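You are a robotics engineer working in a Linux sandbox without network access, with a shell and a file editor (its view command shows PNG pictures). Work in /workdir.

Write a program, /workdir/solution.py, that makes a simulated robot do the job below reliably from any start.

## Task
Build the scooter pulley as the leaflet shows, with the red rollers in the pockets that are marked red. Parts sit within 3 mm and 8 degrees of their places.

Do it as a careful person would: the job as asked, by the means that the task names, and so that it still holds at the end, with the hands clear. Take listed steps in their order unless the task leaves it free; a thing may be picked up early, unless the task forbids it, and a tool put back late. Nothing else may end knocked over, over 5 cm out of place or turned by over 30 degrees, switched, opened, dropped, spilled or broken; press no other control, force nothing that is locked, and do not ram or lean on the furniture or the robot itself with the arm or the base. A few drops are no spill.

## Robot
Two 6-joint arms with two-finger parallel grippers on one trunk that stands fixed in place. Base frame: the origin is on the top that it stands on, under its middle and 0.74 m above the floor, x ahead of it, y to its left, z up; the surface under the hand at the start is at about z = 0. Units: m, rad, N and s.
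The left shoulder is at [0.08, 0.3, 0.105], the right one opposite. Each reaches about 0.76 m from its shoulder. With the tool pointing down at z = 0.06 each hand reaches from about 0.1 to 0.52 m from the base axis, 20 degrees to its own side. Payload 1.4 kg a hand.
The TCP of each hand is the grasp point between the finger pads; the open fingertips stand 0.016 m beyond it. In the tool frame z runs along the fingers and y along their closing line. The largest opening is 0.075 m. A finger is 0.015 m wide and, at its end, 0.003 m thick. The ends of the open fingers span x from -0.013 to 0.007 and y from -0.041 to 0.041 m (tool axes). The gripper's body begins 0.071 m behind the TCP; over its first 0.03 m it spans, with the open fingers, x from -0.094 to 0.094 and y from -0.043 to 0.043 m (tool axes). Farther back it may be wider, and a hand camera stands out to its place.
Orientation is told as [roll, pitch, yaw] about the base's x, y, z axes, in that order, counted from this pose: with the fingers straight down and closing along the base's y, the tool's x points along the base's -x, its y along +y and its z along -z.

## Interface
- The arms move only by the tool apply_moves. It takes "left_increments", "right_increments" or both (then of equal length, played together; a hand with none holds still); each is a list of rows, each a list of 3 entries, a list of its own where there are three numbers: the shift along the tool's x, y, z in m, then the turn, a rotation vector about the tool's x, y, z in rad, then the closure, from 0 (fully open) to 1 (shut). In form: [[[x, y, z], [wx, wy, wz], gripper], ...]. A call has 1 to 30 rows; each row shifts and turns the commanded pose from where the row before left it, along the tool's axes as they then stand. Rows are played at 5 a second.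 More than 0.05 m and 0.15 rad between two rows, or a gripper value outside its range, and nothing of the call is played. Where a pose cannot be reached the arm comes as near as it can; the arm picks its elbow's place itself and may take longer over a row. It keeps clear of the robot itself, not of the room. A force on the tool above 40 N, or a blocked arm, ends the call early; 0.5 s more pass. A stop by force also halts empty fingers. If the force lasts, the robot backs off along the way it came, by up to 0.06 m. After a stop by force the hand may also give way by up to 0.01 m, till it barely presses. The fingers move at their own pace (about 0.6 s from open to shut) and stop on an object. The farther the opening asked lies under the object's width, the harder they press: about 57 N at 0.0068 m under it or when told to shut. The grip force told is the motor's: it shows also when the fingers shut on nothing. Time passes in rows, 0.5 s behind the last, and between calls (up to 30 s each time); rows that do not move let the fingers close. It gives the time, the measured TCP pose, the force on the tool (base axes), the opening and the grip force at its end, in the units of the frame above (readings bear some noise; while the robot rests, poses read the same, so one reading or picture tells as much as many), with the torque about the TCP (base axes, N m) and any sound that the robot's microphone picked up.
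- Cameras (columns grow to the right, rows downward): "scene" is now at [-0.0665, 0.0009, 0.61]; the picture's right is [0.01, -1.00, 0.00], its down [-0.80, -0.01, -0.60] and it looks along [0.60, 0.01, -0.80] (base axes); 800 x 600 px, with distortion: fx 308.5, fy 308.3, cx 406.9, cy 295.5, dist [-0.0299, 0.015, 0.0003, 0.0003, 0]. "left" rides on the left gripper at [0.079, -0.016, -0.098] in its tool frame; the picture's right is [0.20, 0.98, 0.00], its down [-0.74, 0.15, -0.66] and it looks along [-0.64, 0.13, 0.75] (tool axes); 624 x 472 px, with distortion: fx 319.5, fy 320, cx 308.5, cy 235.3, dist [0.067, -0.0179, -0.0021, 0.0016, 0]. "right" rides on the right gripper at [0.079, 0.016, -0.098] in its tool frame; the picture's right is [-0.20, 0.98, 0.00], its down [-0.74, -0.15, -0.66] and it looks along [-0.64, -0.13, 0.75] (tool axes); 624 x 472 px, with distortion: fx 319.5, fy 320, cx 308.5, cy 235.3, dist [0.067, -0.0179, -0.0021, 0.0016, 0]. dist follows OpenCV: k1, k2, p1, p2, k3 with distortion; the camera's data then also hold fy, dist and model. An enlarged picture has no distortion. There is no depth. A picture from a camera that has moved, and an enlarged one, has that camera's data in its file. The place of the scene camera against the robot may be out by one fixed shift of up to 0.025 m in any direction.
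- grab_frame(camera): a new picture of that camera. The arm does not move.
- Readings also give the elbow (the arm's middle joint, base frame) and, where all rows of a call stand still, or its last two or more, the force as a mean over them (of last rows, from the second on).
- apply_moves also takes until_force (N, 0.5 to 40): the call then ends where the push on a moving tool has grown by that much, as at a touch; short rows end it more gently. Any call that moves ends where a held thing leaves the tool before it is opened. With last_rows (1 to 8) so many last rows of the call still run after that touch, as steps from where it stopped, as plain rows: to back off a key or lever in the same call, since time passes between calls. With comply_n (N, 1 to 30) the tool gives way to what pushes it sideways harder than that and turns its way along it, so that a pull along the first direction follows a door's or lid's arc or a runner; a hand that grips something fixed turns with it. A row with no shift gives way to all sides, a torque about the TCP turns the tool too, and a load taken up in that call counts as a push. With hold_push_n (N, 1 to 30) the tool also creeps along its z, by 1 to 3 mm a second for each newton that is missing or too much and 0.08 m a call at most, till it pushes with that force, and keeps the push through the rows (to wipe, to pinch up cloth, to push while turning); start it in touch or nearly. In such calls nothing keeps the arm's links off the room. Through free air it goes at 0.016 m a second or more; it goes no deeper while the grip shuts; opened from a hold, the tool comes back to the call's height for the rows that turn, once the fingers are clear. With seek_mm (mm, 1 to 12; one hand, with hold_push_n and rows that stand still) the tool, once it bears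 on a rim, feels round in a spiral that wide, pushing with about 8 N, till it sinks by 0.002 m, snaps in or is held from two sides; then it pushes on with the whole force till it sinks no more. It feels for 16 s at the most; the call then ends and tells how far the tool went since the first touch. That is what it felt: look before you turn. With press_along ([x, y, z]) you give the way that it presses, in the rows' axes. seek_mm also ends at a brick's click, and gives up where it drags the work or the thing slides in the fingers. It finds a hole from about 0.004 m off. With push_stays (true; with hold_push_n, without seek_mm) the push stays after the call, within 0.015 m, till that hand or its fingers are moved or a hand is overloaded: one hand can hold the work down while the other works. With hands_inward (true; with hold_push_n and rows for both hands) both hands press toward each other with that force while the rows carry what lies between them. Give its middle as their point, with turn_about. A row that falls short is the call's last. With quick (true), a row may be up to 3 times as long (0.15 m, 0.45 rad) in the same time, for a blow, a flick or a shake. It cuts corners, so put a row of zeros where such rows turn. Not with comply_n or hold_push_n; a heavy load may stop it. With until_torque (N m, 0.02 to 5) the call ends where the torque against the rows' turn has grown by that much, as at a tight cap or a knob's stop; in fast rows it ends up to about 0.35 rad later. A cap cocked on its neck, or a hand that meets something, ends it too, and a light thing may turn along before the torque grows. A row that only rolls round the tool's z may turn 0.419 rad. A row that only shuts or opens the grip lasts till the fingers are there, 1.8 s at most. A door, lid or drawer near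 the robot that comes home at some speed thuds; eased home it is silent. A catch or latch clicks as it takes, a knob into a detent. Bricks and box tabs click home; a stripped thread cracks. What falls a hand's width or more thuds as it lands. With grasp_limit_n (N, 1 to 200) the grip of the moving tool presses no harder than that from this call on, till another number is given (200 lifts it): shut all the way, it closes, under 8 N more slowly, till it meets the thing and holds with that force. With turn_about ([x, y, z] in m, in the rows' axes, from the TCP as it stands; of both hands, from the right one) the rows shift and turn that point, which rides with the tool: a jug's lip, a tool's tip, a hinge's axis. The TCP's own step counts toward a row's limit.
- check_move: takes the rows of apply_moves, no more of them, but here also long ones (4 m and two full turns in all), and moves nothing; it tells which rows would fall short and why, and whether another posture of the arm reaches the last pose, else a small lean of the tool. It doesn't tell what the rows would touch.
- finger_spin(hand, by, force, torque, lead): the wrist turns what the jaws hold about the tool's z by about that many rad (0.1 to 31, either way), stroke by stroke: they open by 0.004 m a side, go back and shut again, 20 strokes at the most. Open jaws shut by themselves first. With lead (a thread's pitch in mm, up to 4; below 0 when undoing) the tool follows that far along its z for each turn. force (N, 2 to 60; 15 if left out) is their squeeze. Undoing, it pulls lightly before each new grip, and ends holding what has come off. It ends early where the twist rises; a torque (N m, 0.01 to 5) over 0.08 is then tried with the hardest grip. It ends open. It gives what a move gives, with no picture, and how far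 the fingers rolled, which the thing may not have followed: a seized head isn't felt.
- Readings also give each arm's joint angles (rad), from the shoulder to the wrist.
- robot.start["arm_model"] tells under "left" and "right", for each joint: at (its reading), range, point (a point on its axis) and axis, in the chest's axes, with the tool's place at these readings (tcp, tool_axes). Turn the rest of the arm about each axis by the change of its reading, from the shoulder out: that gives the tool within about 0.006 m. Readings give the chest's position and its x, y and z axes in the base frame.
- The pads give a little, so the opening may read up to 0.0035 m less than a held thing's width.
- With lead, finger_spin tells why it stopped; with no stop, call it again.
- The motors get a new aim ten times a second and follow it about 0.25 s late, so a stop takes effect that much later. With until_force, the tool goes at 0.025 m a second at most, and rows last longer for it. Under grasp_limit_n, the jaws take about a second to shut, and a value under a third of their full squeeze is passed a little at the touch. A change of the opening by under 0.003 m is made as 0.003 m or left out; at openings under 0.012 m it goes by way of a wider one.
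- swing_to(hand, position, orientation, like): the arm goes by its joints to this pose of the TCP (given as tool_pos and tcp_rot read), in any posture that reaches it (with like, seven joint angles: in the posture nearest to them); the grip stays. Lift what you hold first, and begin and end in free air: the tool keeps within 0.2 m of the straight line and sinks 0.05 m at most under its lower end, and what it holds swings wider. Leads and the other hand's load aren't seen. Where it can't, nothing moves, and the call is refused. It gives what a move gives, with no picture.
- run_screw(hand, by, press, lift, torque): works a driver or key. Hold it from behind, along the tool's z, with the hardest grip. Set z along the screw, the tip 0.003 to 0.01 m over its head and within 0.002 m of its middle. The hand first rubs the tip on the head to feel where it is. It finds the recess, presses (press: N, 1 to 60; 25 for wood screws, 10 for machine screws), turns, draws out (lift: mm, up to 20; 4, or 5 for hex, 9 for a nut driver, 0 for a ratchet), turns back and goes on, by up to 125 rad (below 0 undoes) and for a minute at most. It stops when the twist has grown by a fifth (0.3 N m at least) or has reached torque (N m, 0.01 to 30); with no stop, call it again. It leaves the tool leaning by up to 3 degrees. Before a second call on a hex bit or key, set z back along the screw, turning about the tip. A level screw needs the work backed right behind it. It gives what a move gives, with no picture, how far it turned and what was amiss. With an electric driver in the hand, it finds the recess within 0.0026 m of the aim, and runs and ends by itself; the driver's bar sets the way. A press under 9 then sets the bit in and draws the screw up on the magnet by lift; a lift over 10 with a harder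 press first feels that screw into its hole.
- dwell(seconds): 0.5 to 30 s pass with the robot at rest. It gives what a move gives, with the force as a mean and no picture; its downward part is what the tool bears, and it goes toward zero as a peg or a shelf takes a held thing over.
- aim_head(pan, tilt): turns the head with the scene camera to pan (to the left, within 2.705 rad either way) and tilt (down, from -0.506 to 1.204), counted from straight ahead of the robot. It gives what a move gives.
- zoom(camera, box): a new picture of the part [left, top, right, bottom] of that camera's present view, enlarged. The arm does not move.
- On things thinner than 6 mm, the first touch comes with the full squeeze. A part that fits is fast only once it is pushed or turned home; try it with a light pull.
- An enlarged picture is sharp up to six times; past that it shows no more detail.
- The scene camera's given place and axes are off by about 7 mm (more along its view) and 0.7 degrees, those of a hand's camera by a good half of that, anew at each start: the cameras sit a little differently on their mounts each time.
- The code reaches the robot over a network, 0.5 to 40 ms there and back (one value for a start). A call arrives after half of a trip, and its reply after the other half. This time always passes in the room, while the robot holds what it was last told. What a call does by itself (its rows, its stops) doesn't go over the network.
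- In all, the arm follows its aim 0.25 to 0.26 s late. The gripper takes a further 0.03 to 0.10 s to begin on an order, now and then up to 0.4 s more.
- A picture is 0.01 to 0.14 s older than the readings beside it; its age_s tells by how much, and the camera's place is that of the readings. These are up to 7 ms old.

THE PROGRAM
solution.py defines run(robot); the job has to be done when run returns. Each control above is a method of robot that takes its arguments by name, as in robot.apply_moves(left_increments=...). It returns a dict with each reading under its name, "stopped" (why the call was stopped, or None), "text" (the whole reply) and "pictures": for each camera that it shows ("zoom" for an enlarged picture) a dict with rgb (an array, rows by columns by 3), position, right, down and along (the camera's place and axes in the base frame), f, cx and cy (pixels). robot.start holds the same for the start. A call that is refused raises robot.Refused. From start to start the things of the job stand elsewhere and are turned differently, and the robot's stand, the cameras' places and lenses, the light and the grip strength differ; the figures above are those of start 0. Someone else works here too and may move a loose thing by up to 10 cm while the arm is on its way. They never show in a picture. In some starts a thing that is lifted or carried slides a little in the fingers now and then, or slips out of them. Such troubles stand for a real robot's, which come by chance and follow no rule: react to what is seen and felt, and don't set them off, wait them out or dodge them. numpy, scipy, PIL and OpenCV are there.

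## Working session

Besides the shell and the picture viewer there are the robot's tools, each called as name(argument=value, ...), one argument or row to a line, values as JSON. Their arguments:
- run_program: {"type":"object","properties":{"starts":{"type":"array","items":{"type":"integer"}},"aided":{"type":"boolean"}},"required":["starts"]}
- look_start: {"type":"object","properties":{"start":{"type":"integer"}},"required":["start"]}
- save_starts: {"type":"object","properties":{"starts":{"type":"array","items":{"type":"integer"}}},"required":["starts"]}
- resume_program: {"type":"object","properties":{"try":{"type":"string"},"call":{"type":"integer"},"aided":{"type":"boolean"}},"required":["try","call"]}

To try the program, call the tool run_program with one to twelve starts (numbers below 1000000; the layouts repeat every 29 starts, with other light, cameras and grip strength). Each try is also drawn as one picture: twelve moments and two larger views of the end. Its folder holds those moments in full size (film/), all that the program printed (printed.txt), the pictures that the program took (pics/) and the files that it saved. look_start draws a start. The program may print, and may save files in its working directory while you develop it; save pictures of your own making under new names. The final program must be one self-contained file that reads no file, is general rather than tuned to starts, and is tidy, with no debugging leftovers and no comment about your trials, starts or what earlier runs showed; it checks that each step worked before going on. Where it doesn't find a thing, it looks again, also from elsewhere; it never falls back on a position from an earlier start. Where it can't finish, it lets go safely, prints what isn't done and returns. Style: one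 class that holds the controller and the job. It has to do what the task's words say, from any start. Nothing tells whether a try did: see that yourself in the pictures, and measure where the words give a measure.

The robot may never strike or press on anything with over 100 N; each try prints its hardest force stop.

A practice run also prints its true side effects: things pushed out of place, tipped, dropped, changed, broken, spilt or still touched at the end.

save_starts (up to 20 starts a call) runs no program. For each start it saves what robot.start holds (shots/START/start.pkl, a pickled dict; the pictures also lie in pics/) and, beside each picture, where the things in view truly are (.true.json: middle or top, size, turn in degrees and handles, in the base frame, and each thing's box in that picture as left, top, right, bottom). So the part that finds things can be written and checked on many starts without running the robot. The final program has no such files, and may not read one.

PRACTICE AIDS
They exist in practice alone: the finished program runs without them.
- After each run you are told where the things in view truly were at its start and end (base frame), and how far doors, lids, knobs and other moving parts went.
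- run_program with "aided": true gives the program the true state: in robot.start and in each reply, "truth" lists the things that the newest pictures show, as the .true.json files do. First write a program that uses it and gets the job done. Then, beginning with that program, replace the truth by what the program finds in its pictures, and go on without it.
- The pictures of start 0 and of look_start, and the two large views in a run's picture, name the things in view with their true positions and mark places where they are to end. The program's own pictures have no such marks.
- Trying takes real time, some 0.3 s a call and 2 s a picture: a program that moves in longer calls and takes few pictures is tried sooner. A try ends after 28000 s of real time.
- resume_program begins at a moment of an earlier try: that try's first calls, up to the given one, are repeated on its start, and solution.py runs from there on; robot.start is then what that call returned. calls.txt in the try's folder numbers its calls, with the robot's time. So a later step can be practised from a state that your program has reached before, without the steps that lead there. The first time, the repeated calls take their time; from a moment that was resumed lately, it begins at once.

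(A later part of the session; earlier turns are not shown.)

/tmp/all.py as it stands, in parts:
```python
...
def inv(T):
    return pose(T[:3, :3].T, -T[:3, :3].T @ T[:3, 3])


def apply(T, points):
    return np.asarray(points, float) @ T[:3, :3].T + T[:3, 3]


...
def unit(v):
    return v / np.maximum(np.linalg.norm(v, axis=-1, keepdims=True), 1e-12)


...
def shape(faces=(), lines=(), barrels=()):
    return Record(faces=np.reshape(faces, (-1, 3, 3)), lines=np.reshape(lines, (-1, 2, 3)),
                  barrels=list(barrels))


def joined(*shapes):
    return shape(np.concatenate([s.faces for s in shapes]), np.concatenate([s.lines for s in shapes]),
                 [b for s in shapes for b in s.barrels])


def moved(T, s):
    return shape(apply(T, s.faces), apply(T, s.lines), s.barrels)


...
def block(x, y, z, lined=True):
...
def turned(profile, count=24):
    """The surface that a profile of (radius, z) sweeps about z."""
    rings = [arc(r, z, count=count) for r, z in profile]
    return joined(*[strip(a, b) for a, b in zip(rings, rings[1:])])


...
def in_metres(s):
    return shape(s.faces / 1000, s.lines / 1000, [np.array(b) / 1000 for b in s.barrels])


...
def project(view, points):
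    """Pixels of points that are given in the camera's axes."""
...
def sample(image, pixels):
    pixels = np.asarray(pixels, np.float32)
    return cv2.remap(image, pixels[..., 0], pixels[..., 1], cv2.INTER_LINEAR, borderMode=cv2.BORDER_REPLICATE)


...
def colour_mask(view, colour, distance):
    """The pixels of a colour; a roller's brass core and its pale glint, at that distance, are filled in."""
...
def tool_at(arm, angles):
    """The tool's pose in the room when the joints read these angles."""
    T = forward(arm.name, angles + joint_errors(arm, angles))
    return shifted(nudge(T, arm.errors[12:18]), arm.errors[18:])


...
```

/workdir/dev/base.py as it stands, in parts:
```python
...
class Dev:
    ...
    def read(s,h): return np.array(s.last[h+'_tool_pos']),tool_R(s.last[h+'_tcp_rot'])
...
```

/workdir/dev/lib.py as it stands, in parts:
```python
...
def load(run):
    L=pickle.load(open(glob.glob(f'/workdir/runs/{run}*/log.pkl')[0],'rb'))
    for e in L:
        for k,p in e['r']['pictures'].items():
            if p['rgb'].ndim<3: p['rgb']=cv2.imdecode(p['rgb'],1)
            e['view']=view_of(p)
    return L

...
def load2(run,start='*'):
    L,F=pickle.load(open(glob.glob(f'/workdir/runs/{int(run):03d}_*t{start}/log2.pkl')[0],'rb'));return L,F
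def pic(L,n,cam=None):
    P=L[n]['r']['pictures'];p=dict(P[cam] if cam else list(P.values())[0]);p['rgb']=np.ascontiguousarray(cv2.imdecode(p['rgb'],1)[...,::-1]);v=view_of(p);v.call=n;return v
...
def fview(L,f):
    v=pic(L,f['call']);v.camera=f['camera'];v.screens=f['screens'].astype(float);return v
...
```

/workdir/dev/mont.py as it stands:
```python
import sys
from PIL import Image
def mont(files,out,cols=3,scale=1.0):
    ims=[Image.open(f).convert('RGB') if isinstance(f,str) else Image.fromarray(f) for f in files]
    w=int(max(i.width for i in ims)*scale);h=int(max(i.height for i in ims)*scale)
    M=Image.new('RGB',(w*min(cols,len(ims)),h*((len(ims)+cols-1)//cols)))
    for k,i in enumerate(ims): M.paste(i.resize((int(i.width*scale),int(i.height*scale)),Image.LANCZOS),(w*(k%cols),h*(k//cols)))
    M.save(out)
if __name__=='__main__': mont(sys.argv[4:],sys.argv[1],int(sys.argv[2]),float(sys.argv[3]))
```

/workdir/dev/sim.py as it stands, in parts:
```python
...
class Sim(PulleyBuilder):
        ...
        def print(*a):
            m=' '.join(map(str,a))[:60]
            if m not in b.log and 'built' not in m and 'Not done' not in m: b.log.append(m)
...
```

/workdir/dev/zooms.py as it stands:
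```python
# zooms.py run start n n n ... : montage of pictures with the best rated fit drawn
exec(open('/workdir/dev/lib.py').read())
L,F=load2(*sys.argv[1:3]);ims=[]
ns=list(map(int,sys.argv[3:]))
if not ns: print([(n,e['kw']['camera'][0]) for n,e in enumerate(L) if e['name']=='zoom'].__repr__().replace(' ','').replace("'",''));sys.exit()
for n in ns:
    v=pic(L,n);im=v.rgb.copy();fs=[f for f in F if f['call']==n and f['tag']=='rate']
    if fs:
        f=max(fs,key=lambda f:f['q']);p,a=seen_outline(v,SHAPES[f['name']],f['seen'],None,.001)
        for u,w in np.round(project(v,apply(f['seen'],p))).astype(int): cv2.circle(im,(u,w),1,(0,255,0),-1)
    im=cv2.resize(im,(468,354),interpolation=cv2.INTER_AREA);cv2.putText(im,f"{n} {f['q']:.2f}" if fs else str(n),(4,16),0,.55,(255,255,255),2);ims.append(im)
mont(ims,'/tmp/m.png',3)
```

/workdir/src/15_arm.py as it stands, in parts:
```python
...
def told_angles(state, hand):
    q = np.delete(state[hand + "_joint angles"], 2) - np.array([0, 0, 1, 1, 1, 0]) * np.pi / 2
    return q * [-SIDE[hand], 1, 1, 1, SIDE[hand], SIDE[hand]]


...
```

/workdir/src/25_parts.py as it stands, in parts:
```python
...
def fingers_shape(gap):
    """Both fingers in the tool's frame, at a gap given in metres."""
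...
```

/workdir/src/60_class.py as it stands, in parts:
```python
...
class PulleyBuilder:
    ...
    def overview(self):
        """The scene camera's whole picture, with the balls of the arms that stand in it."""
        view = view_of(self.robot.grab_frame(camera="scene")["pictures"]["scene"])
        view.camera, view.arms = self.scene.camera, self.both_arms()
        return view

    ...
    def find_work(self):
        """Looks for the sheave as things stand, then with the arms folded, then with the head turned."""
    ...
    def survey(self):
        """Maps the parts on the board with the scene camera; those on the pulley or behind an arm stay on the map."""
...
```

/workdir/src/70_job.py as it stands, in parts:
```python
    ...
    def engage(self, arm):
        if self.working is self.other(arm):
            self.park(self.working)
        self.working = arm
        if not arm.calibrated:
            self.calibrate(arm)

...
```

```bash
cd /workdir && for s in 1 27; do cat runs/026_start$s/trace.txt | sed -e "s/('yel', //g; s/('ram', //g; s/, /,/g" | cut -c1-200; done
```

```text
[10] survey ram0.72 red0.82 red0.76 red0.74 yel0.37 yel0.37 gui0.71 gui0.53 bos0.67
[57] plan relay right 5.76 part [611.9,-13.5,25.4] tip [613.9,-13.5,23.2] slope 0.0 ang [33.0,63.4,-55.6,-48.9,-18.6,-21.1] room 0.16
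[57] plan relay right 5.76 part [611.9,-13.5,25.4] tip [613.9,-13.5,23.2] slope 0.0 ang [33.0,63.4,-55.6,-48.9,-18.6,-21.1] room 0.16
[61] Setback the yellow roller is no longer where it was seen
[66] survey ram0.72 red0.82 red0.78 red0.75 yel0.38 gui0.72 gui0.71 gui0.54 bos0.67
[66] plan stretch right 3.58 part [666.0,-15.0,25.8] tip [668.7,-15.3,26.8] slope 12.1 ang [28.3,67.7,-59.8,-58.8,-11.5,-24.6] room 0.09
[66] plan stretch right 3.58 part [666.0,-15.0,25.8] tip [668.7,-15.3,26.8] slope 12.1 ang [28.3,67.7,-59.8,-58.8,-11.5,-24.6] room 0.09
[70] sight yel0.38[161.1,-147.5,7.3]/90
[70] plan stretch right 8.46 part [703.6,-15.5,22.3] tip [705.6,-18.8,27.1] slope 28.75 ang [25.6,69.6,-58.2,-68.7,-10.7,-41.6] room 0.12
[74] sight yel0.38[150.6,-130.9,14.0]/90
[74] plan stretch right 4.2 part [683.9,-15.8,29.0] tip [686.5,-17.0,31.9] slope 18.77 ang [27.1,65.7,-53.6,-67.7,-11.3,-30.2] room 0.2
[78] sight yel0.38[150.3,-128.2,12.8]/90
[78] plan stretch right 3.7 part [681.5,-14.6,27.8] tip [684.1,-15.7,30.5] slope 18.02 ang [27.3,67.9,-58.6,-63.3,-11.2,-30.2] room 0.11
[83]   snap 82 before gap 25.2 tip [685.9,-14.4,32.0] [0.1,-0.1,2.1] [[0.551,0.004,0.024],-127.0,90),[0.688,0.002,0.024],-91.0,90),[0.743,0.001,0.024],-91.0,90)]
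[86]   snap 85 after gap 16.4 tip [686.3,-16.2,31.5] [1.3,-0.5,0.0] [[0.551,0.004,0.024],-127.0,90),[0.687,0.001,0.025],94.0,89),[0.743,0.001,0.024],-91.0,90)]
[86] == picked yellow roller right RELAY cost 3.58 gap 16.4 at [1.5,-0.0,14.4] t 168.2
[86]   noskim
[91]   snap 90 carried gap 16.4 tip [413.0,-56.8,34.9] [-0.4,0.0,-0.9] [[0.551,0.004,0.024],-127.0,90),[0.424,-0.037,0.031],56.0,88),[0.743,0.001,0.024],-91.0,90)]
[96]   snap 95 before gap 16.4 tip [416.2,-52.4,27.9] [-0.6,0.8,1.2] [[0.551,0.004,0.024],-127.0,90),[0.427,-0.034,0.024],45.0,89),[0.743,0.001,0.024],-91.0,90)]
[99]   snap 98 after gap 28.4 tip [417.0,-52.5,28.6] [-0.1,-0.8,2.4] [[0.551,0.004,0.024],-127.0,90),[0.427,-0.033,0.024],40.0,90),[0.743,0.001,0.024],-91.0,90)]
[102]   snap 101 left gap 28.4 tip [417.5,-53.4,56.9] [-0.3,-0.3,-0.8] [[0.551,0.004,0.024],-127.0,90),[0.427,-0.033,0.024],40.0,90),[0.743,0.001,0.024],-91.0,90)]
[102] plan scoop right 3.74 part [727.2,-137.0,21.8] tip [703.2,-136.4,40.1] slope 60.0 ang [16.1,47.7,-7.4,-103.1,-12.7,-94.6] room 0.39
[102] plan scoop right 3.74 part [727.2,-137.0,21.8] tip [703.2,-136.4,40.1] slope 60.0 ang [16.1,47.7,-7.4,-103.1,-12.7,-94.6] room 0.39
[106] sight ram0.72[67.3,-234.8,8.4]/0
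[106] plan scoop right 2.4 part [728.9,-141.1,23.4] tip [705.0,-140.3,41.7] slope 60.0 ang [15.8,47.7,-7.8,-102.7,-12.8,-94.7] room 0.39
[110]   snap 109 before gap 50.4 tip [704.8,-137.6,42.0] [2.7,0.3,0.0] [[0.742,-0.119,0.03],178.0,1)]
[113]   snap 112 after gap 2.7 tip [707.8,-136.9,55.3] [0.8,0.0,-0.3] [[0.75,-0.119,0.043],176.0,28)]
[113] == picked ramp plate right RELAY cost 3.74 gap 2.7 at [-8.4,-0.0,49.5] t 198.9
[118]   snap 117 carried gap 2.7 tip [302.3,-120.7,58.9] [0.2,0.5,-0.9] [[0.309,-0.08,0.046],-68.0,32)]
[123]   snap 122 before gap 2.7 tip [300.4,-118.8,56.8] [-0.9,0.1,-0.8] [[0.307,-0.077,0.044],-69.0,30)]
[126]   snap 125 after gap 49.7 tip [300.4,-116.6,61.8] [-0.1,0.1,2.1] [[0.309,-0.08,0.036],-69.0,18)]
[130]   snap 129 left gap 49.8 tip [305.9,-131.7,90.2] [0.2,0.0,-0.5] [[0.311,-0.084,0.023],-69.0,0)]
[135] survey gui0.71 ram0.76 red0.78 red0.77 red0.74 gui0.72 gui0.64 bos0.64
[8] survey ram0.76 red0.84 red0.84 red0.82 yel0.85 yel0.83 yel0.82 gui0.73 gui0.59 gui0.58 bos0.68
[56] plan stretch left 6.43 part [660.6,46.7,21.4] tip [663.3,46.4,22.4] slope -8.35 ang [-25.7,68.6,-60.9,-53.3,6.8,17.5] room 0.08
[58] plan stretch left 6.43 part [660.6,46.7,21.4] tip [663.3,46.4,22.4] slope -8.35 ang [-25.7,68.6,-60.9,-53.3,6.8,17.5] room 0.08
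[63] sight yel0.83[119.1,-78.4,10.4]/90
[63] plan stretch left 3.41 part [658.7,45.4,25.4] tip [661.4,45.2,26.8] slope -13.49 ang [-24.4,64.0,-51.7,-59.5,1.7,19.4] room 0.24
[67]   snap 66 before gap 24.7 tip [662.2,46.4,26.7] [5.2,-1.8,0.7] [[0.659,0.019,0.024],-91.0,90),[0.714,0.018,0.024],-90.0,90),[0.769,0.018,0.024],-90.0,90)]
[70]   snap 69 after gap 16.3 tip [665.9,43.2,31.2] [1.5,-0.8,1.0] [[0.661,0.018,0.028],-90.0,91),[0.714,0.018,0.024],-90.0,90),[0.769,0.018,0.024],-90.0,90)]
[70] == picked yellow roller left RELAY cost 6.43 gap 16.3 at [4.4,0.0,13.8] t 141.0
[74]   snap 73 carried gap 16.3 tip [454.2,-0.7,38.5] [-1.4,0.1,0.0] [[0.454,-0.018,0.037],-179.0,89),[0.714,0.018,0.024],-90.0,90),[0.769,0.018,0.024],-90.0,90)]
[79]   snap 78 before gap 16.3 tip [455.7,-1.4,25.4] [0.7,0.4,0.2] [[0.456,-0.019,0.024],-174.0,89),[0.714,0.018,0.024],-90.0,90),[0.769,0.018,0.024],-90.0,90)]
[82]   snap 81 after gap 28.3 tip [455.3,-1.8,25.4] [-0.3,0.6,0.2] [[0.46,-0.017,0.024],-161.0,90),[0.714,0.018,0.024],-90.0,90),[0.769,0.018,0.024],-90.0,90)]
[85]   snap 84 left gap 28.3 tip [454.8,-1.6,53.2] [-1.8,0.6,-1.7] [[0.461,-0.017,0.024],-160.0,90),[0.714,0.018,0.024],-90.0,90),[0.769,0.018,0.024],-90.0,90)]
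[85] plan stretch left 14.28 part [716.3,47.1,21.1] tip [719.8,53.2,28.5] slope -41.67 ang [-16.7,74.2,-59.4,-74.9,-15.4,40.7] room 0.1
[85] plan stretch left 14.28 part [716.3,47.1,21.1] tip [719.8,53.2,28.5] slope -41.67 ang [-16.7,74.2,-59.4,-74.9,-15.4,40.7] room 0.1
[89] sight yel0.85[149.2,-126.2,11.0]/90
[89] plan stretch left 10.74 part [715.2,48.0,26.0] tip [718.6,54.1,33.3] slope -41.67 ang [-16.7,73.1,-58.3,-74.9,-15.4,40.7] room 0.12
[93]   snap 92 before gap 25.4 tip [719.9,54.4,33.4] [-1.3,-0.1,-0.2] [[0.461,-0.017,0.024],-160.0,90),[0.714,0.018,0.024],-90.0,90),[0.769,0.018,0.024],-90.0,90)]
[96]   snap 95 after gap 15.4 tip [719.9,54.4,33.4] [0.1,-0.1,0.4] [[0.461,-0.017,0.024],-160.0,90),[0.714,0.018,0.024],30.0,90),[0.769,0.018,0.024],-90.0,90)]
[96] == picked yellow roller left RELAY cost 14.28 gap 15.4 at [5.8,-0.0,18.9] t 170.0
[101]   snap 100 carried gap 15.4 tip [457.8,46.5,40.1] [0.1,0.4,-0.5] [[0.461,-0.017,0.024],-160.0,90),[0.455,0.028,0.033],80.0,89),[0.769,0.018,0.024],-90.0,90)]
[106]   snap 105 before gap 15.1 tip [458.7,45.8,31.7] [1.9,-0.4,0.2] [[0.461,-0.017,0.024],-160.0,90),[0.456,0.027,0.024],12.0,90),[0.769,0.018,0.024],-90.0,90)]
[109]   snap 108 after gap 27.1 tip [458.5,45.6,32.1] [1.5,0.5,2.2] [[0.461,-0.017,0.024],-160.0,90),[0.454,0.026,0.024],27.0,90),[0.769,0.018,0.024],-90.0,90)]
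[112]   snap 111 left gap 27.1 tip [458.2,45.7,58.5] [-0.4,0.7,-1.2] [[0.461,-0.017,0.024],-160.0,90),[0.454,0.026,0.024],27.0,90),[0.769,0.018,0.024],-90.0,90)]
[112] plan stretch left 19.84 part [771.1,47.5,21.6] tip [767.9,60.5,30.5] slope -56.05 ang [-21.2,77.8,-58.5,-87.7,13.9,67.6] room 0.11
[112] plan stretch left 19.84 part [771.1,47.5,21.6] tip [767.9,60.5,30.5] slope -56.05 ang [-21.2,77.8,-58.5,-87.7,13.9,67.6] room 0.11
[116] sight yel0.82[178.7,-173.4,11.5]/90
[116] plan stretch left 16.22 part [770.7,50.3,26.5] tip [768.6,62.3,35.3] slope -53.61 ang [-21.2,78.2,-60.8,-85.8,14.0,64.7] room 0.08
[121]   snap 120 before gap 25.2 tip [769.1,63.6,36.2] [-4.5,1.9,0.6] [[0.461,-0.017,0.024],-160.0,90),[0.454,0.026,0.024],27.0,90),[0.769,0.018,0.024],90.0,90)]
[124]   snap 123 after gap 0.0 tip [770.9,65.1,38.7] [-2.6,1.4,1.0] [[0.461,-0.017,0.024],-160.0,90),[0.454,0.026,0.024],27.0,90),[0.77,0.017,0.025],137.0,87)]
[127]   snap 126 before gap 0.0 tip [771.5,66.5,39.2] [-3.7,1.4,0.1] [[0.461,-0.017,0.024],-160.0,90),[0.454,0.026,0.024],27.0,90),[0.77,0.016,0.025],114.0,87)]
[130]   snap 129 after gap 12.0 tip [771.9,66.8,39.7] [-2.0,1.0,-0.2] [[0.461,-0.017,0.024],-160.0,90),[0.454,0.026,0.024],27.0,90),[0.77,0.018,0.024],-96.0,88)]
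[133]   snap 132 left gap 12.0 tip [769.4,66.0,58.6] [4.2,-2.6,-0.5] [[0.461,-0.017,0.024],-160.0,90),[0.454,0.026,0.024],27.0,90),[0.77,0.018,0.024],-89.0,90)]
[133] Setback the fingers did not get the yellow roller
[139] survey bos0.68 ram0.76 red0.84 red0.84 red0.83 yel0.82 yel0.78 yel0.77 gui0.70 gui0.59 gui0.57
[139] plan stretch left 20.24 part [772.1,47.3,21.5] tip [768.9,60.3,30.3] slope -56.05 ang [-21.2,78.6,-60.1,-86.9,13.9,67.6] room 0.09
[139] plan stretch left 20.24 part [772.1,47.3,21.5] tip [768.9,60.3,30.3] slope -56.05 ang [-21.2,78.6,-60.1,-86.9,13.9,67.6] room 0.09
[144] sight yel0.82[176.9,-174.7,11.6]/90
[144] plan stretch left 16.33 part [771.0,48.2,26.6] tip [767.7,61.2,35.4] slope -56.05 ang [-21.2,77.2,-58.5,-87.2,13.9,67.6] room 0.11
[149]   snap 148 before gap 25.0 tip [768.9,62.6,34.9] [-1.5,0.3,0.2] [[0.461,-0.017,0.024],-160.0,90),[0.454,0.026,0.024],27.0,90),[0.77,0.018,0.024],-89.0,90)]
[152]   snap 151 after gap 0.0 tip [770.5,63.9,38.8] [-0.2,1.0,-0.3] [[0.461,-0.017,0.024],-160.0,90),[0.454,0.026,0.024],27.0,90),[0.771,0.017,0.025],-161.0,84)]
[155]   snap 154 before gap 0.0 tip [771.4,65.2,39.0] [1.6,-1.2,-0.9] [[0.461,-0.017,0.024],-160.0,90),[0.454,0.026,0.024],27.0,90),[0.771,0.016,0.025],151.0,85)]
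[158]   snap 157 after gap 12.0 tip [771.0,64.1,39.0] [-0.2,0.8,-0.3] [[0.461,-0.017,0.024],-160.0,90),[0.454,0.026,0.024],27.0,90),[0.771,0.017,0.024],-108.0,87)]
[161]   snap 160 left gap 12.0 tip [771.1,65.3,68.1] [4.8,-1.7,-1.1] [[0.461,-0.017,0.024],-160.0,90),[0.454,0.026,0.024],27.0,90),[0.77,0.018,0.024],-89.0,90)]
[161] Setback the fingers did not get the yellow roller
[167] survey bos0.68 ram0.76 red0.84 red0.83 red0.80 yel0.82 yel0.77 yel0.77 gui0.73 gui0.59 gui0.59
[167] plan stretch left 19.99 part [772.0,47.3,21.8] tip [768.8,60.3,30.6] slope -56.05 ang [-21.2,78.5,-60.0,-87.0,13.9,67.6] room 0.09
[167] plan stretch left 19.99 part [772.0,47.3,21.8] tip [768.8,60.3,30.6] slope -56.05 ang [-21.2,78.5,-60.0,-87.0,13.9,67.6] room 0.09
[172] sight yel0.82[180.8,-174.4,11.2]/90
[172] plan stretch left 16.39 part [772.6,51.6,26.2] tip [769.3,64.6,35.1] slope -56.05 ang [-20.9,77.5,-58.9,-87.0,13.9,67.6] room 0.11
[176]   snap 175 before gap 25.0 tip [770.6,64.0,36.1] [4.1,-1.4,0.2] [[0.461,-0.017,0.024],-160.0,90),[0.454,0.026,0.024],27.0,90),[0.77,0.018,0.024],-89.0,90)]
[179]   snap 178 after gap 0.0 tip [771.8,64.3,37.7] [2.7,-0.9,-1.0] [[0.461,-0.017,0.024],-160.0,90),[0.454,0.026,0.024],27.0,90),[0.771,0.018,0.024],-90.0,90)]
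[182]   snap 181 before gap 0.0 tip [771.9,64.6,37.3] [2.3,-1.7,0.6] [[0.461,-0.017,0.024],-160.0,90),[0.454,0.026,0.024],27.0,90),[0.771,0.018,0.024],-90.0,90)]
[185]   snap 184 after gap 12.0 tip [772.3,66.2,36.4] [-0.9,-0.7,-0.2] [[0.461,-0.017,0.024],-160.0,90),[0.454,0.026,0.024],27.0,90),[0.771,0.018,0.024],-90.0,90)]
[188]   snap 187 left gap 12.0 tip [773.8,69.7,63.5] [1.7,-0.2,-0.2] [[0.461,-0.017,0.024],-160.0,90),[0.454,0.026,0.024],27.0,90),[0.771,0.018,0.024],-90.0,90)]
[188] Setback the fingers did not get the yellow roller
[194] survey bos0.68 ram0.76 red0.83 red0.82 red0.81 yel0.80 yel0.77 yel0.76 gui0.71 gui0.63 gui0.57
[194] plan scoop right 4.41 part [766.9,-72.9,22.3] tip [741.3,-75.8,41.4] slope 64.0 ang [14.5,60.8,-27.4,-93.7,-8.5,-94.8] room 0.4
[194] plan scoop right 4.41 part [766.9,-72.9,22.3] tip [741.3,-75.8,41.4] slope 64.0 ang [14.5,60.8,-27.4,-93.7,-8.5,-94.8] room 0.4
[198] sight ram0.76[75.6,-225.8,14.2]/1
[198] plan scoop right 1.33 part [765.4,-65.2,29.2] tip [739.9,-68.3,48.3] slope 64.0 ang [15.2,60.4,-28.2,-92.4,-8.8,-95.0] room 0.4
[204]   snap 203 before gap 49.9 tip [739.2,-68.6,44.6] [3.2,-0.2,-0.2] [[0.768,-0.102,0.03],180.0,0)]
[207]   snap 206 after gap 2.4 tip [742.3,-67.0,54.9] [3.2,-0.1,0.6] [[0.777,-0.101,0.041],179.0,24)]
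[207] == picked ramp plate right RELAY cost 4.41 gap 2.4 at [-5.6,-0.0,47.4] t 326.7
[213]   snap 212 carried gap 2.4 tip [292.8,-65.3,50.8] [-1.1,0.5,-1.2] [[0.322,-0.069,0.043],-139.0,28)]
[218]   snap 217 before gap 2.4 tip [292.6,-62.1,48.6] [-0.3,0.0,0.3] [[0.323,-0.066,0.042],-140.0,26)]
[221]   snap 220 after gap 49.4 tip [292.9,-62.3,48.5] [-0.1,-0.3,0.0] [[0.32,-0.07,0.031],-139.0,11)]
[225]   snap 224 left gap 49.2 tip [281.3,-76.0,75.3] [0.7,0.8,-1.1] [[0.318,-0.072,0.023],-139.0,0)]
[230] survey ram0.78 red0.82 red0.81 red0.81 yel0.79 yel0.77 yel0.77 gui0.74 gui0.59 gui0.58 bos0.69
```

```bash
cd /workdir && python dev/zooms.py 26 27 92 95 93 116 120 121 && cp /tmp/m.png /tmp/a.png && python dev/zooms.py 26 1 && python dev/zooms.py 26 1 8 61 70 78 130 113
```

```text
[(1,s),(2,s),(3,s),(8,s),(9,s),(10,s),(15,l),(19,l),(23,l),(27,l),(31,l),(37,r),(41,r),(45,r),(49,r),(53,r),(57,r),(61,r),(64,s),(65,s),(66,s),(70,r),(74,r),(78,r),(82,r),(83,s),(85,r),(86,s),(90,r),(91,s),(92,r),(95,r),(96,s),(98,r),(99,s),(101,r),(102,s),(106,r),(109,r),(110,s),(112,r),(113,s),(117,r),(118,s),(119,r),(122,r),(123,s),(125,r),(126,s),(129,r),(130,s),(133,s),(134,s),(135,s)]
```

View /tmp/a.png

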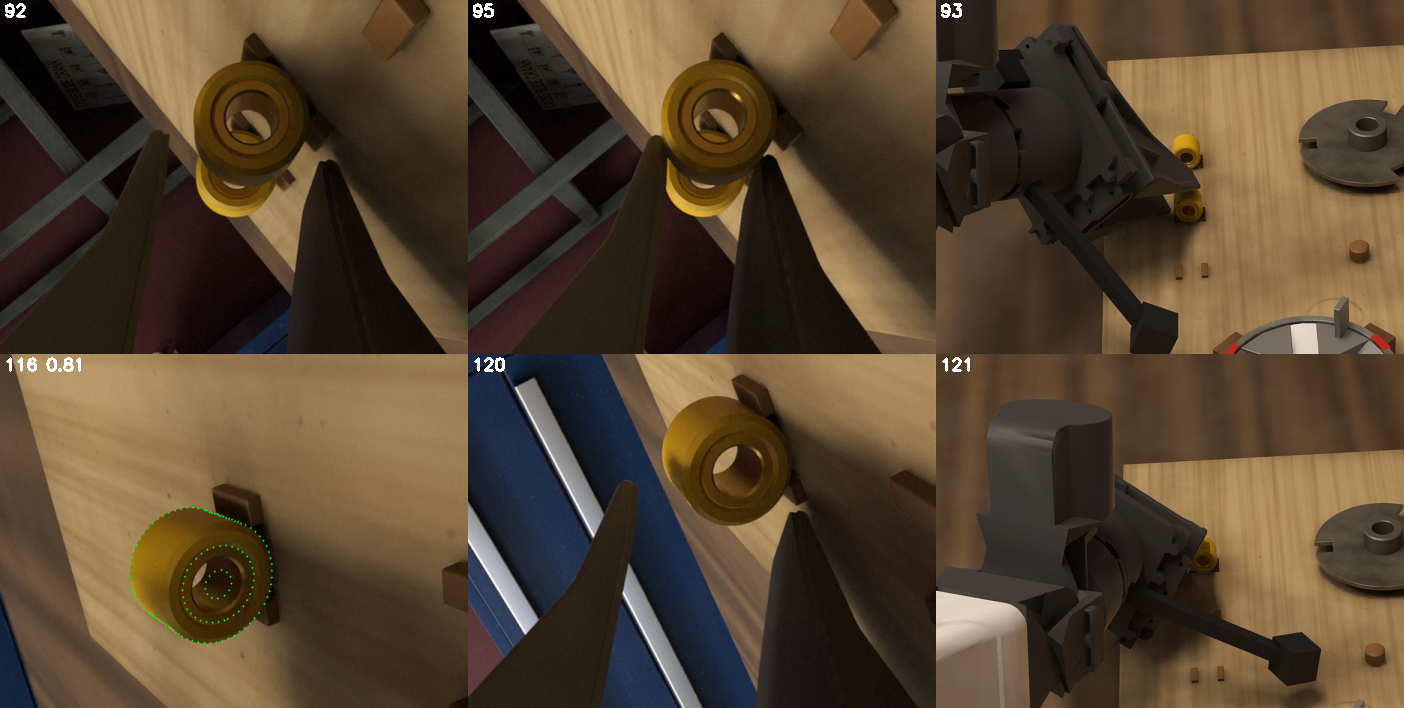

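View /tmp/m.png

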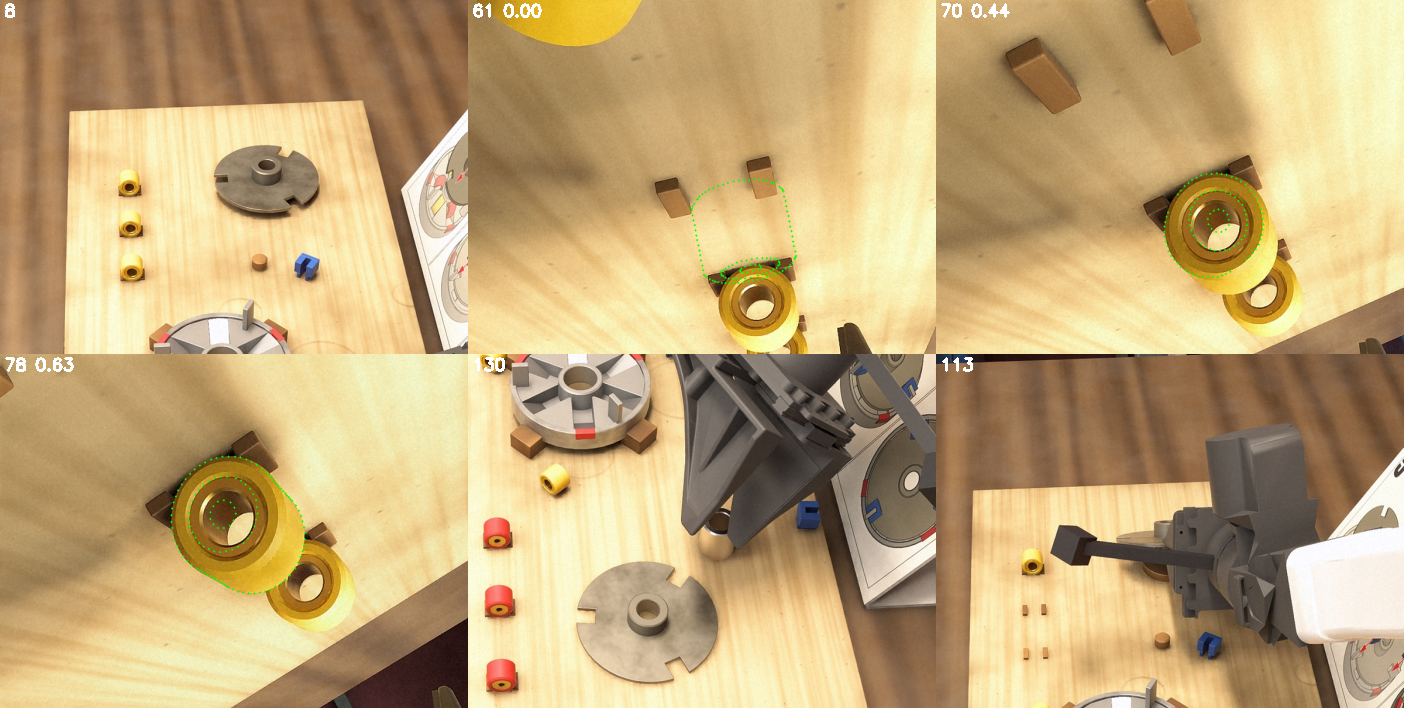

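```bash
cd /workdir
cat > dev/replay.py <<'E'
exec(open('/workdir/dev/lib.py').read())
class Replay:
    class Refused(Exception): pass
    def __init__(s,L): s.L=L;s.n=0;s.start=s.at(0)
    def at(s,n):
        r=dict(s.L[n]['r']);r['pictures']={k:{**p,'rgb':np.ascontiguousarray(cv2.imdecode(p['rgb'],1)[...,::-1])} for k,p in r['pictures'].items()};return r
    def __getattr__(s,name):
        def f(**kw):
            s.n+=1;assert s.L[s.n]['name']==name,(s.n,name,s.L[s.n]['name'])
            if s.L[s.n]['r'] is None: raise s.Refused()
            return s.at(s.n)
        return f
E
cat > /tmp/c1.py <<'E'
exec(open('/workdir/dev/replay.py').read())
out={}
for s in (1,27):
    L,F=load2(26,s);r=Replay(L);b=PulleyBuilder(r);b.find_work();b.survey();b.outset=b.overview()
    for arm in b.arms: b.engage(arm)
    print(s,r.n,[a.errors*1e3 for a in b.arms])
    out[s]=dict(arms=[Record(name=a.name,errors=a.errors,eye=a.eye) for a in b.arms],camera=b.scene.camera,board=b.board,sheave=b.sheave)
pickle.dump(out,open('/tmp/cal.pkl','wb'))
E
python /tmp/c1.py
cat > /tmp/c2.py <<'E'
exec(open('/workdir/dev/lib.py').read())
C=pickle.load(open('/tmp/cal.pkl','rb'));ims=[]
for s,k,ns in ((27,0,(67,74,93,101,121)),(27,1,(204,213)),(1,1,(83,91,110,113,118))):
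    L,F=load2(26,s);arm=C[s]['arms'][k]
    for n in ns:
        st=next(L[m]['r'] for m in range(n,0,-1) if L[m]['name'] in('apply_moves','swing_to'))
        v=pic(L,n);T=inv(C[s]['camera'])@tool_at(arm,told_angles(st,arm.name));im=v.rgb.copy()
        im=(255*(im/255)**.6).astype(np.uint8)
        cube=moved(arm.eye,block((-.012,.012),(-.012,.012),(-.024,0)))
        for sh in (cube,fingers_shape(st[arm.name+'_finger_gap'])):
            for a,b_ in np.round(project(v,apply(T,sh.lines))).astype(int): cv2.line(im,tuple(map(int,a)),tuple(map(int,b_)),(0,255,0))
        ims.append(cv2.resize(im,(480,360),interpolation=cv2.INTER_AREA))
mont(ims,'/tmp/m.png',4)
E
python /tmp/c2.py
```

```text
1 57 [array([ 17.6694,   1.058 ,   5.2284,  -6.8707, -80.1948, -35.0259,   0.    ,  -0.6466,  -0.4797,  -2.4595,  -1.2845,  -0.    ,   3.6926,   0.2965,   3.0773,   1.375 ,  -2.5126,   1.1244, -15.4563,
        -9.8153,  -1.1597]), array([-11.3318,  -1.4877,   5.1184,  55.3299, -35.103 , -67.6282,  -0.    ,  -0.0235,   0.3241,   1.102 ,  -6.2381,   0.    ,   3.9684,   0.4774,   2.5539,   5.6911,   0.9065,   2.0055,  -3.9034,
       -10.1393,   0.1178])]
27 56 [array([ 26.7068,  -3.803 ,  -3.1879, -16.7589, -35.5355, -26.3697,   0.    ,   0.6281,  -1.4811,  -1.6838,  -2.0983,  -0.    ,   4.0209,  -0.0201,   2.175 ,  -1.8462,  -4.9708,   1.0464, -16.7997,
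        21.0834,   0.0751]), array([  5.2702,  -3.1437,   3.7567, -50.5212,  19.8619,  20.0267,   0.    ,  -0.8544,   0.6028,  -4.3277,  -3.8284,   0.    ,   3.7189,  -0.3095,   1.6857,   3.6377,  -2.1557,  -0.5587, -12.6778,
        20.8749,   0.0281])]
```

View /tmp/m.png

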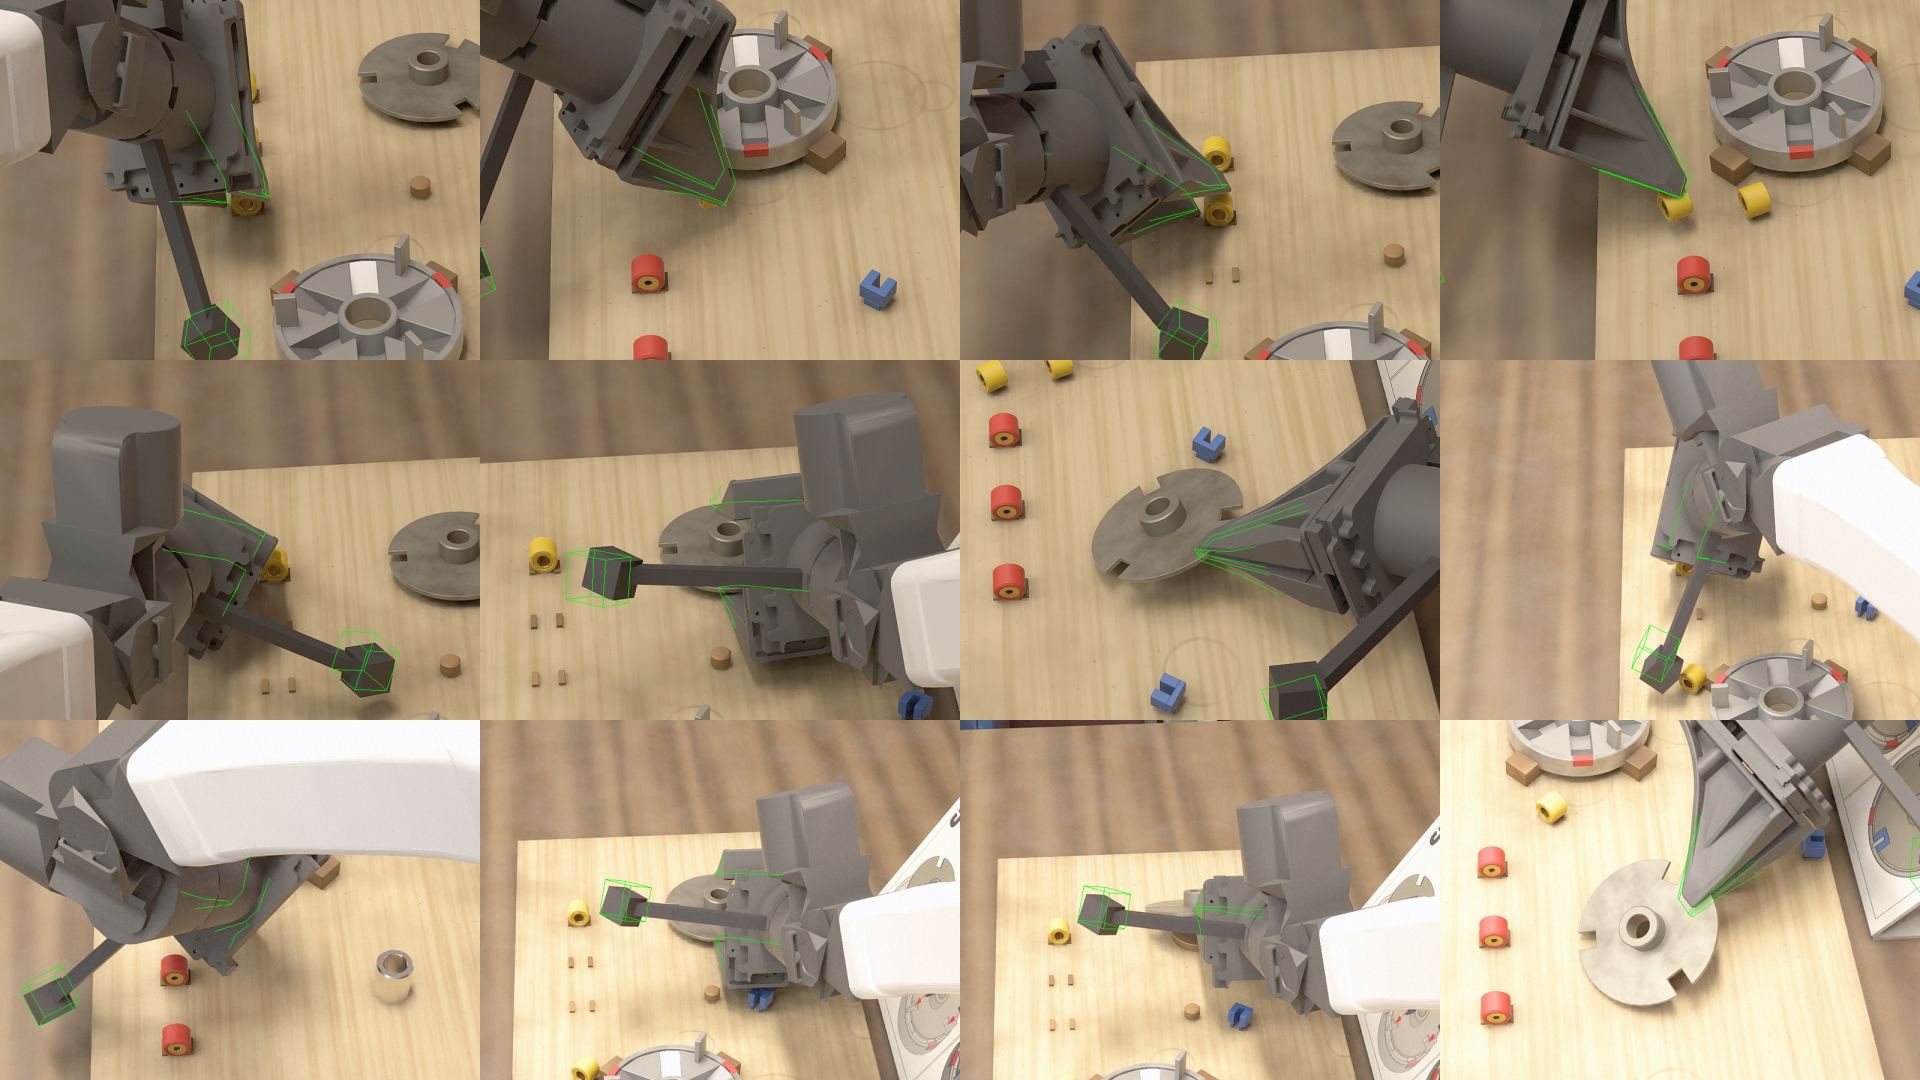

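```bash
cd /workdir && cat > /tmp/c3.py <<'E'
exec(open('/workdir/dev/lib.py').read())
# radial edge profile on the near face
def prof(L,f,kind):
    v=fview(L,f);T=f['seen']
    outer=in_metres(joined(turned([(0,-7),(8.25,-7),(9,-6.25),(9,6.25),(8.25,7),(0,7)],16),shape(barrels=[[(0,-7),(8.25,-7),(9,-6.25),(9,6.25),(8.25,7),(0,7)]])))
    z=.007*np.sign(inv(T)[2,3]);g=np.linspace(-.011,.011,330);P=np.stack(list(np.meshgrid(g,g))+[np.full((330,330),z)],-1)
    im=sample(v.rgb,project(v,apply(T,P)));im=(255*(im/255)**.7).astype(np.uint8)
    for r in range(1,10): cv2.line(im,(165+15*r,160),(165+15*r,170),(0,0,255));cv2.line(im,(165-15*r,160),(165-15*r,170),(0,0,255))
    return im
ims=[]
for run,s in((26,27),(26,1),(24,25),(24,27)):
    L,F=load2(run,s)
    for name in('yellow roller','red roller'):
        best={}
        for f in F:
            if f['name']==name and f['tag']=='rate' and abs(unit(inv(f['seen'])[:3,3])[2])>.6 and f['q']>.6 and f['q']>best.get(f['call'],{'q':0})['q']: best[f['call']]=f
        ims+=[prof(L,f,name) for f in list(best.values())[:4]]
mont(ims[:8],'/tmp/m.png',4)
E
python /tmp/c3.py
cat > /tmp/c4.py <<'E'
exec(open('/workdir/dev/lib.py').read())
ims=[]
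for p in sorted(glob.glob('/workdir/runs/0[12]*/log2.pkl')):
    run,s=int(p.split('/')[-2][:3]),p.split('start')[1].split('/')[0]
    if run not in(19,23,24,26): continue
    L,F=load2(run,s)
    ns=[n for n,e in enumerate(L[:16]) if e['name']=='zoom' and e['kw']['camera']=='scene'][-3:]
    v=pic(L,ns[0]);x=np.log(cv2.GaussianBlur(v.rgb.astype(np.float32),(0,0),.7)+10);gb=x[...,1]-x[...,2]
    m=colour_mask(v,'yellow',.8);n,l,st,c=cv2.connectedComponentsWithStats(m);k=[i for i in range(1,n) if 150<st[i,4]<3000]
    if not k: continue
    u,w=c[k[len(k)//2]].astype(int);sl=np.s_[max(w-40,0):w+40,max(u-40,0):u+40]
    a=cv2.resize(v.rgb[sl],(160,160));bb=cv2.resize(cv2.applyColorMap((gb[sl].clip(0,1.2)/1.2*255).astype(np.uint8),cv2.COLORMAP_JET)[...,::-1],(160,160))
    im=np.ascontiguousarray(np.hstack([a,bb]));cv2.putText(im,f'{s} wood {np.median(gb[sl]):.2f} g{np.median(v.rgb[sl][...,1]):.0f}',(2,12),0,.45,(0,0,0));ims.append(im)
mont(ims,'/tmp/a.png',5)
E
python /tmp/c4.py
```

```text
(no output)
```

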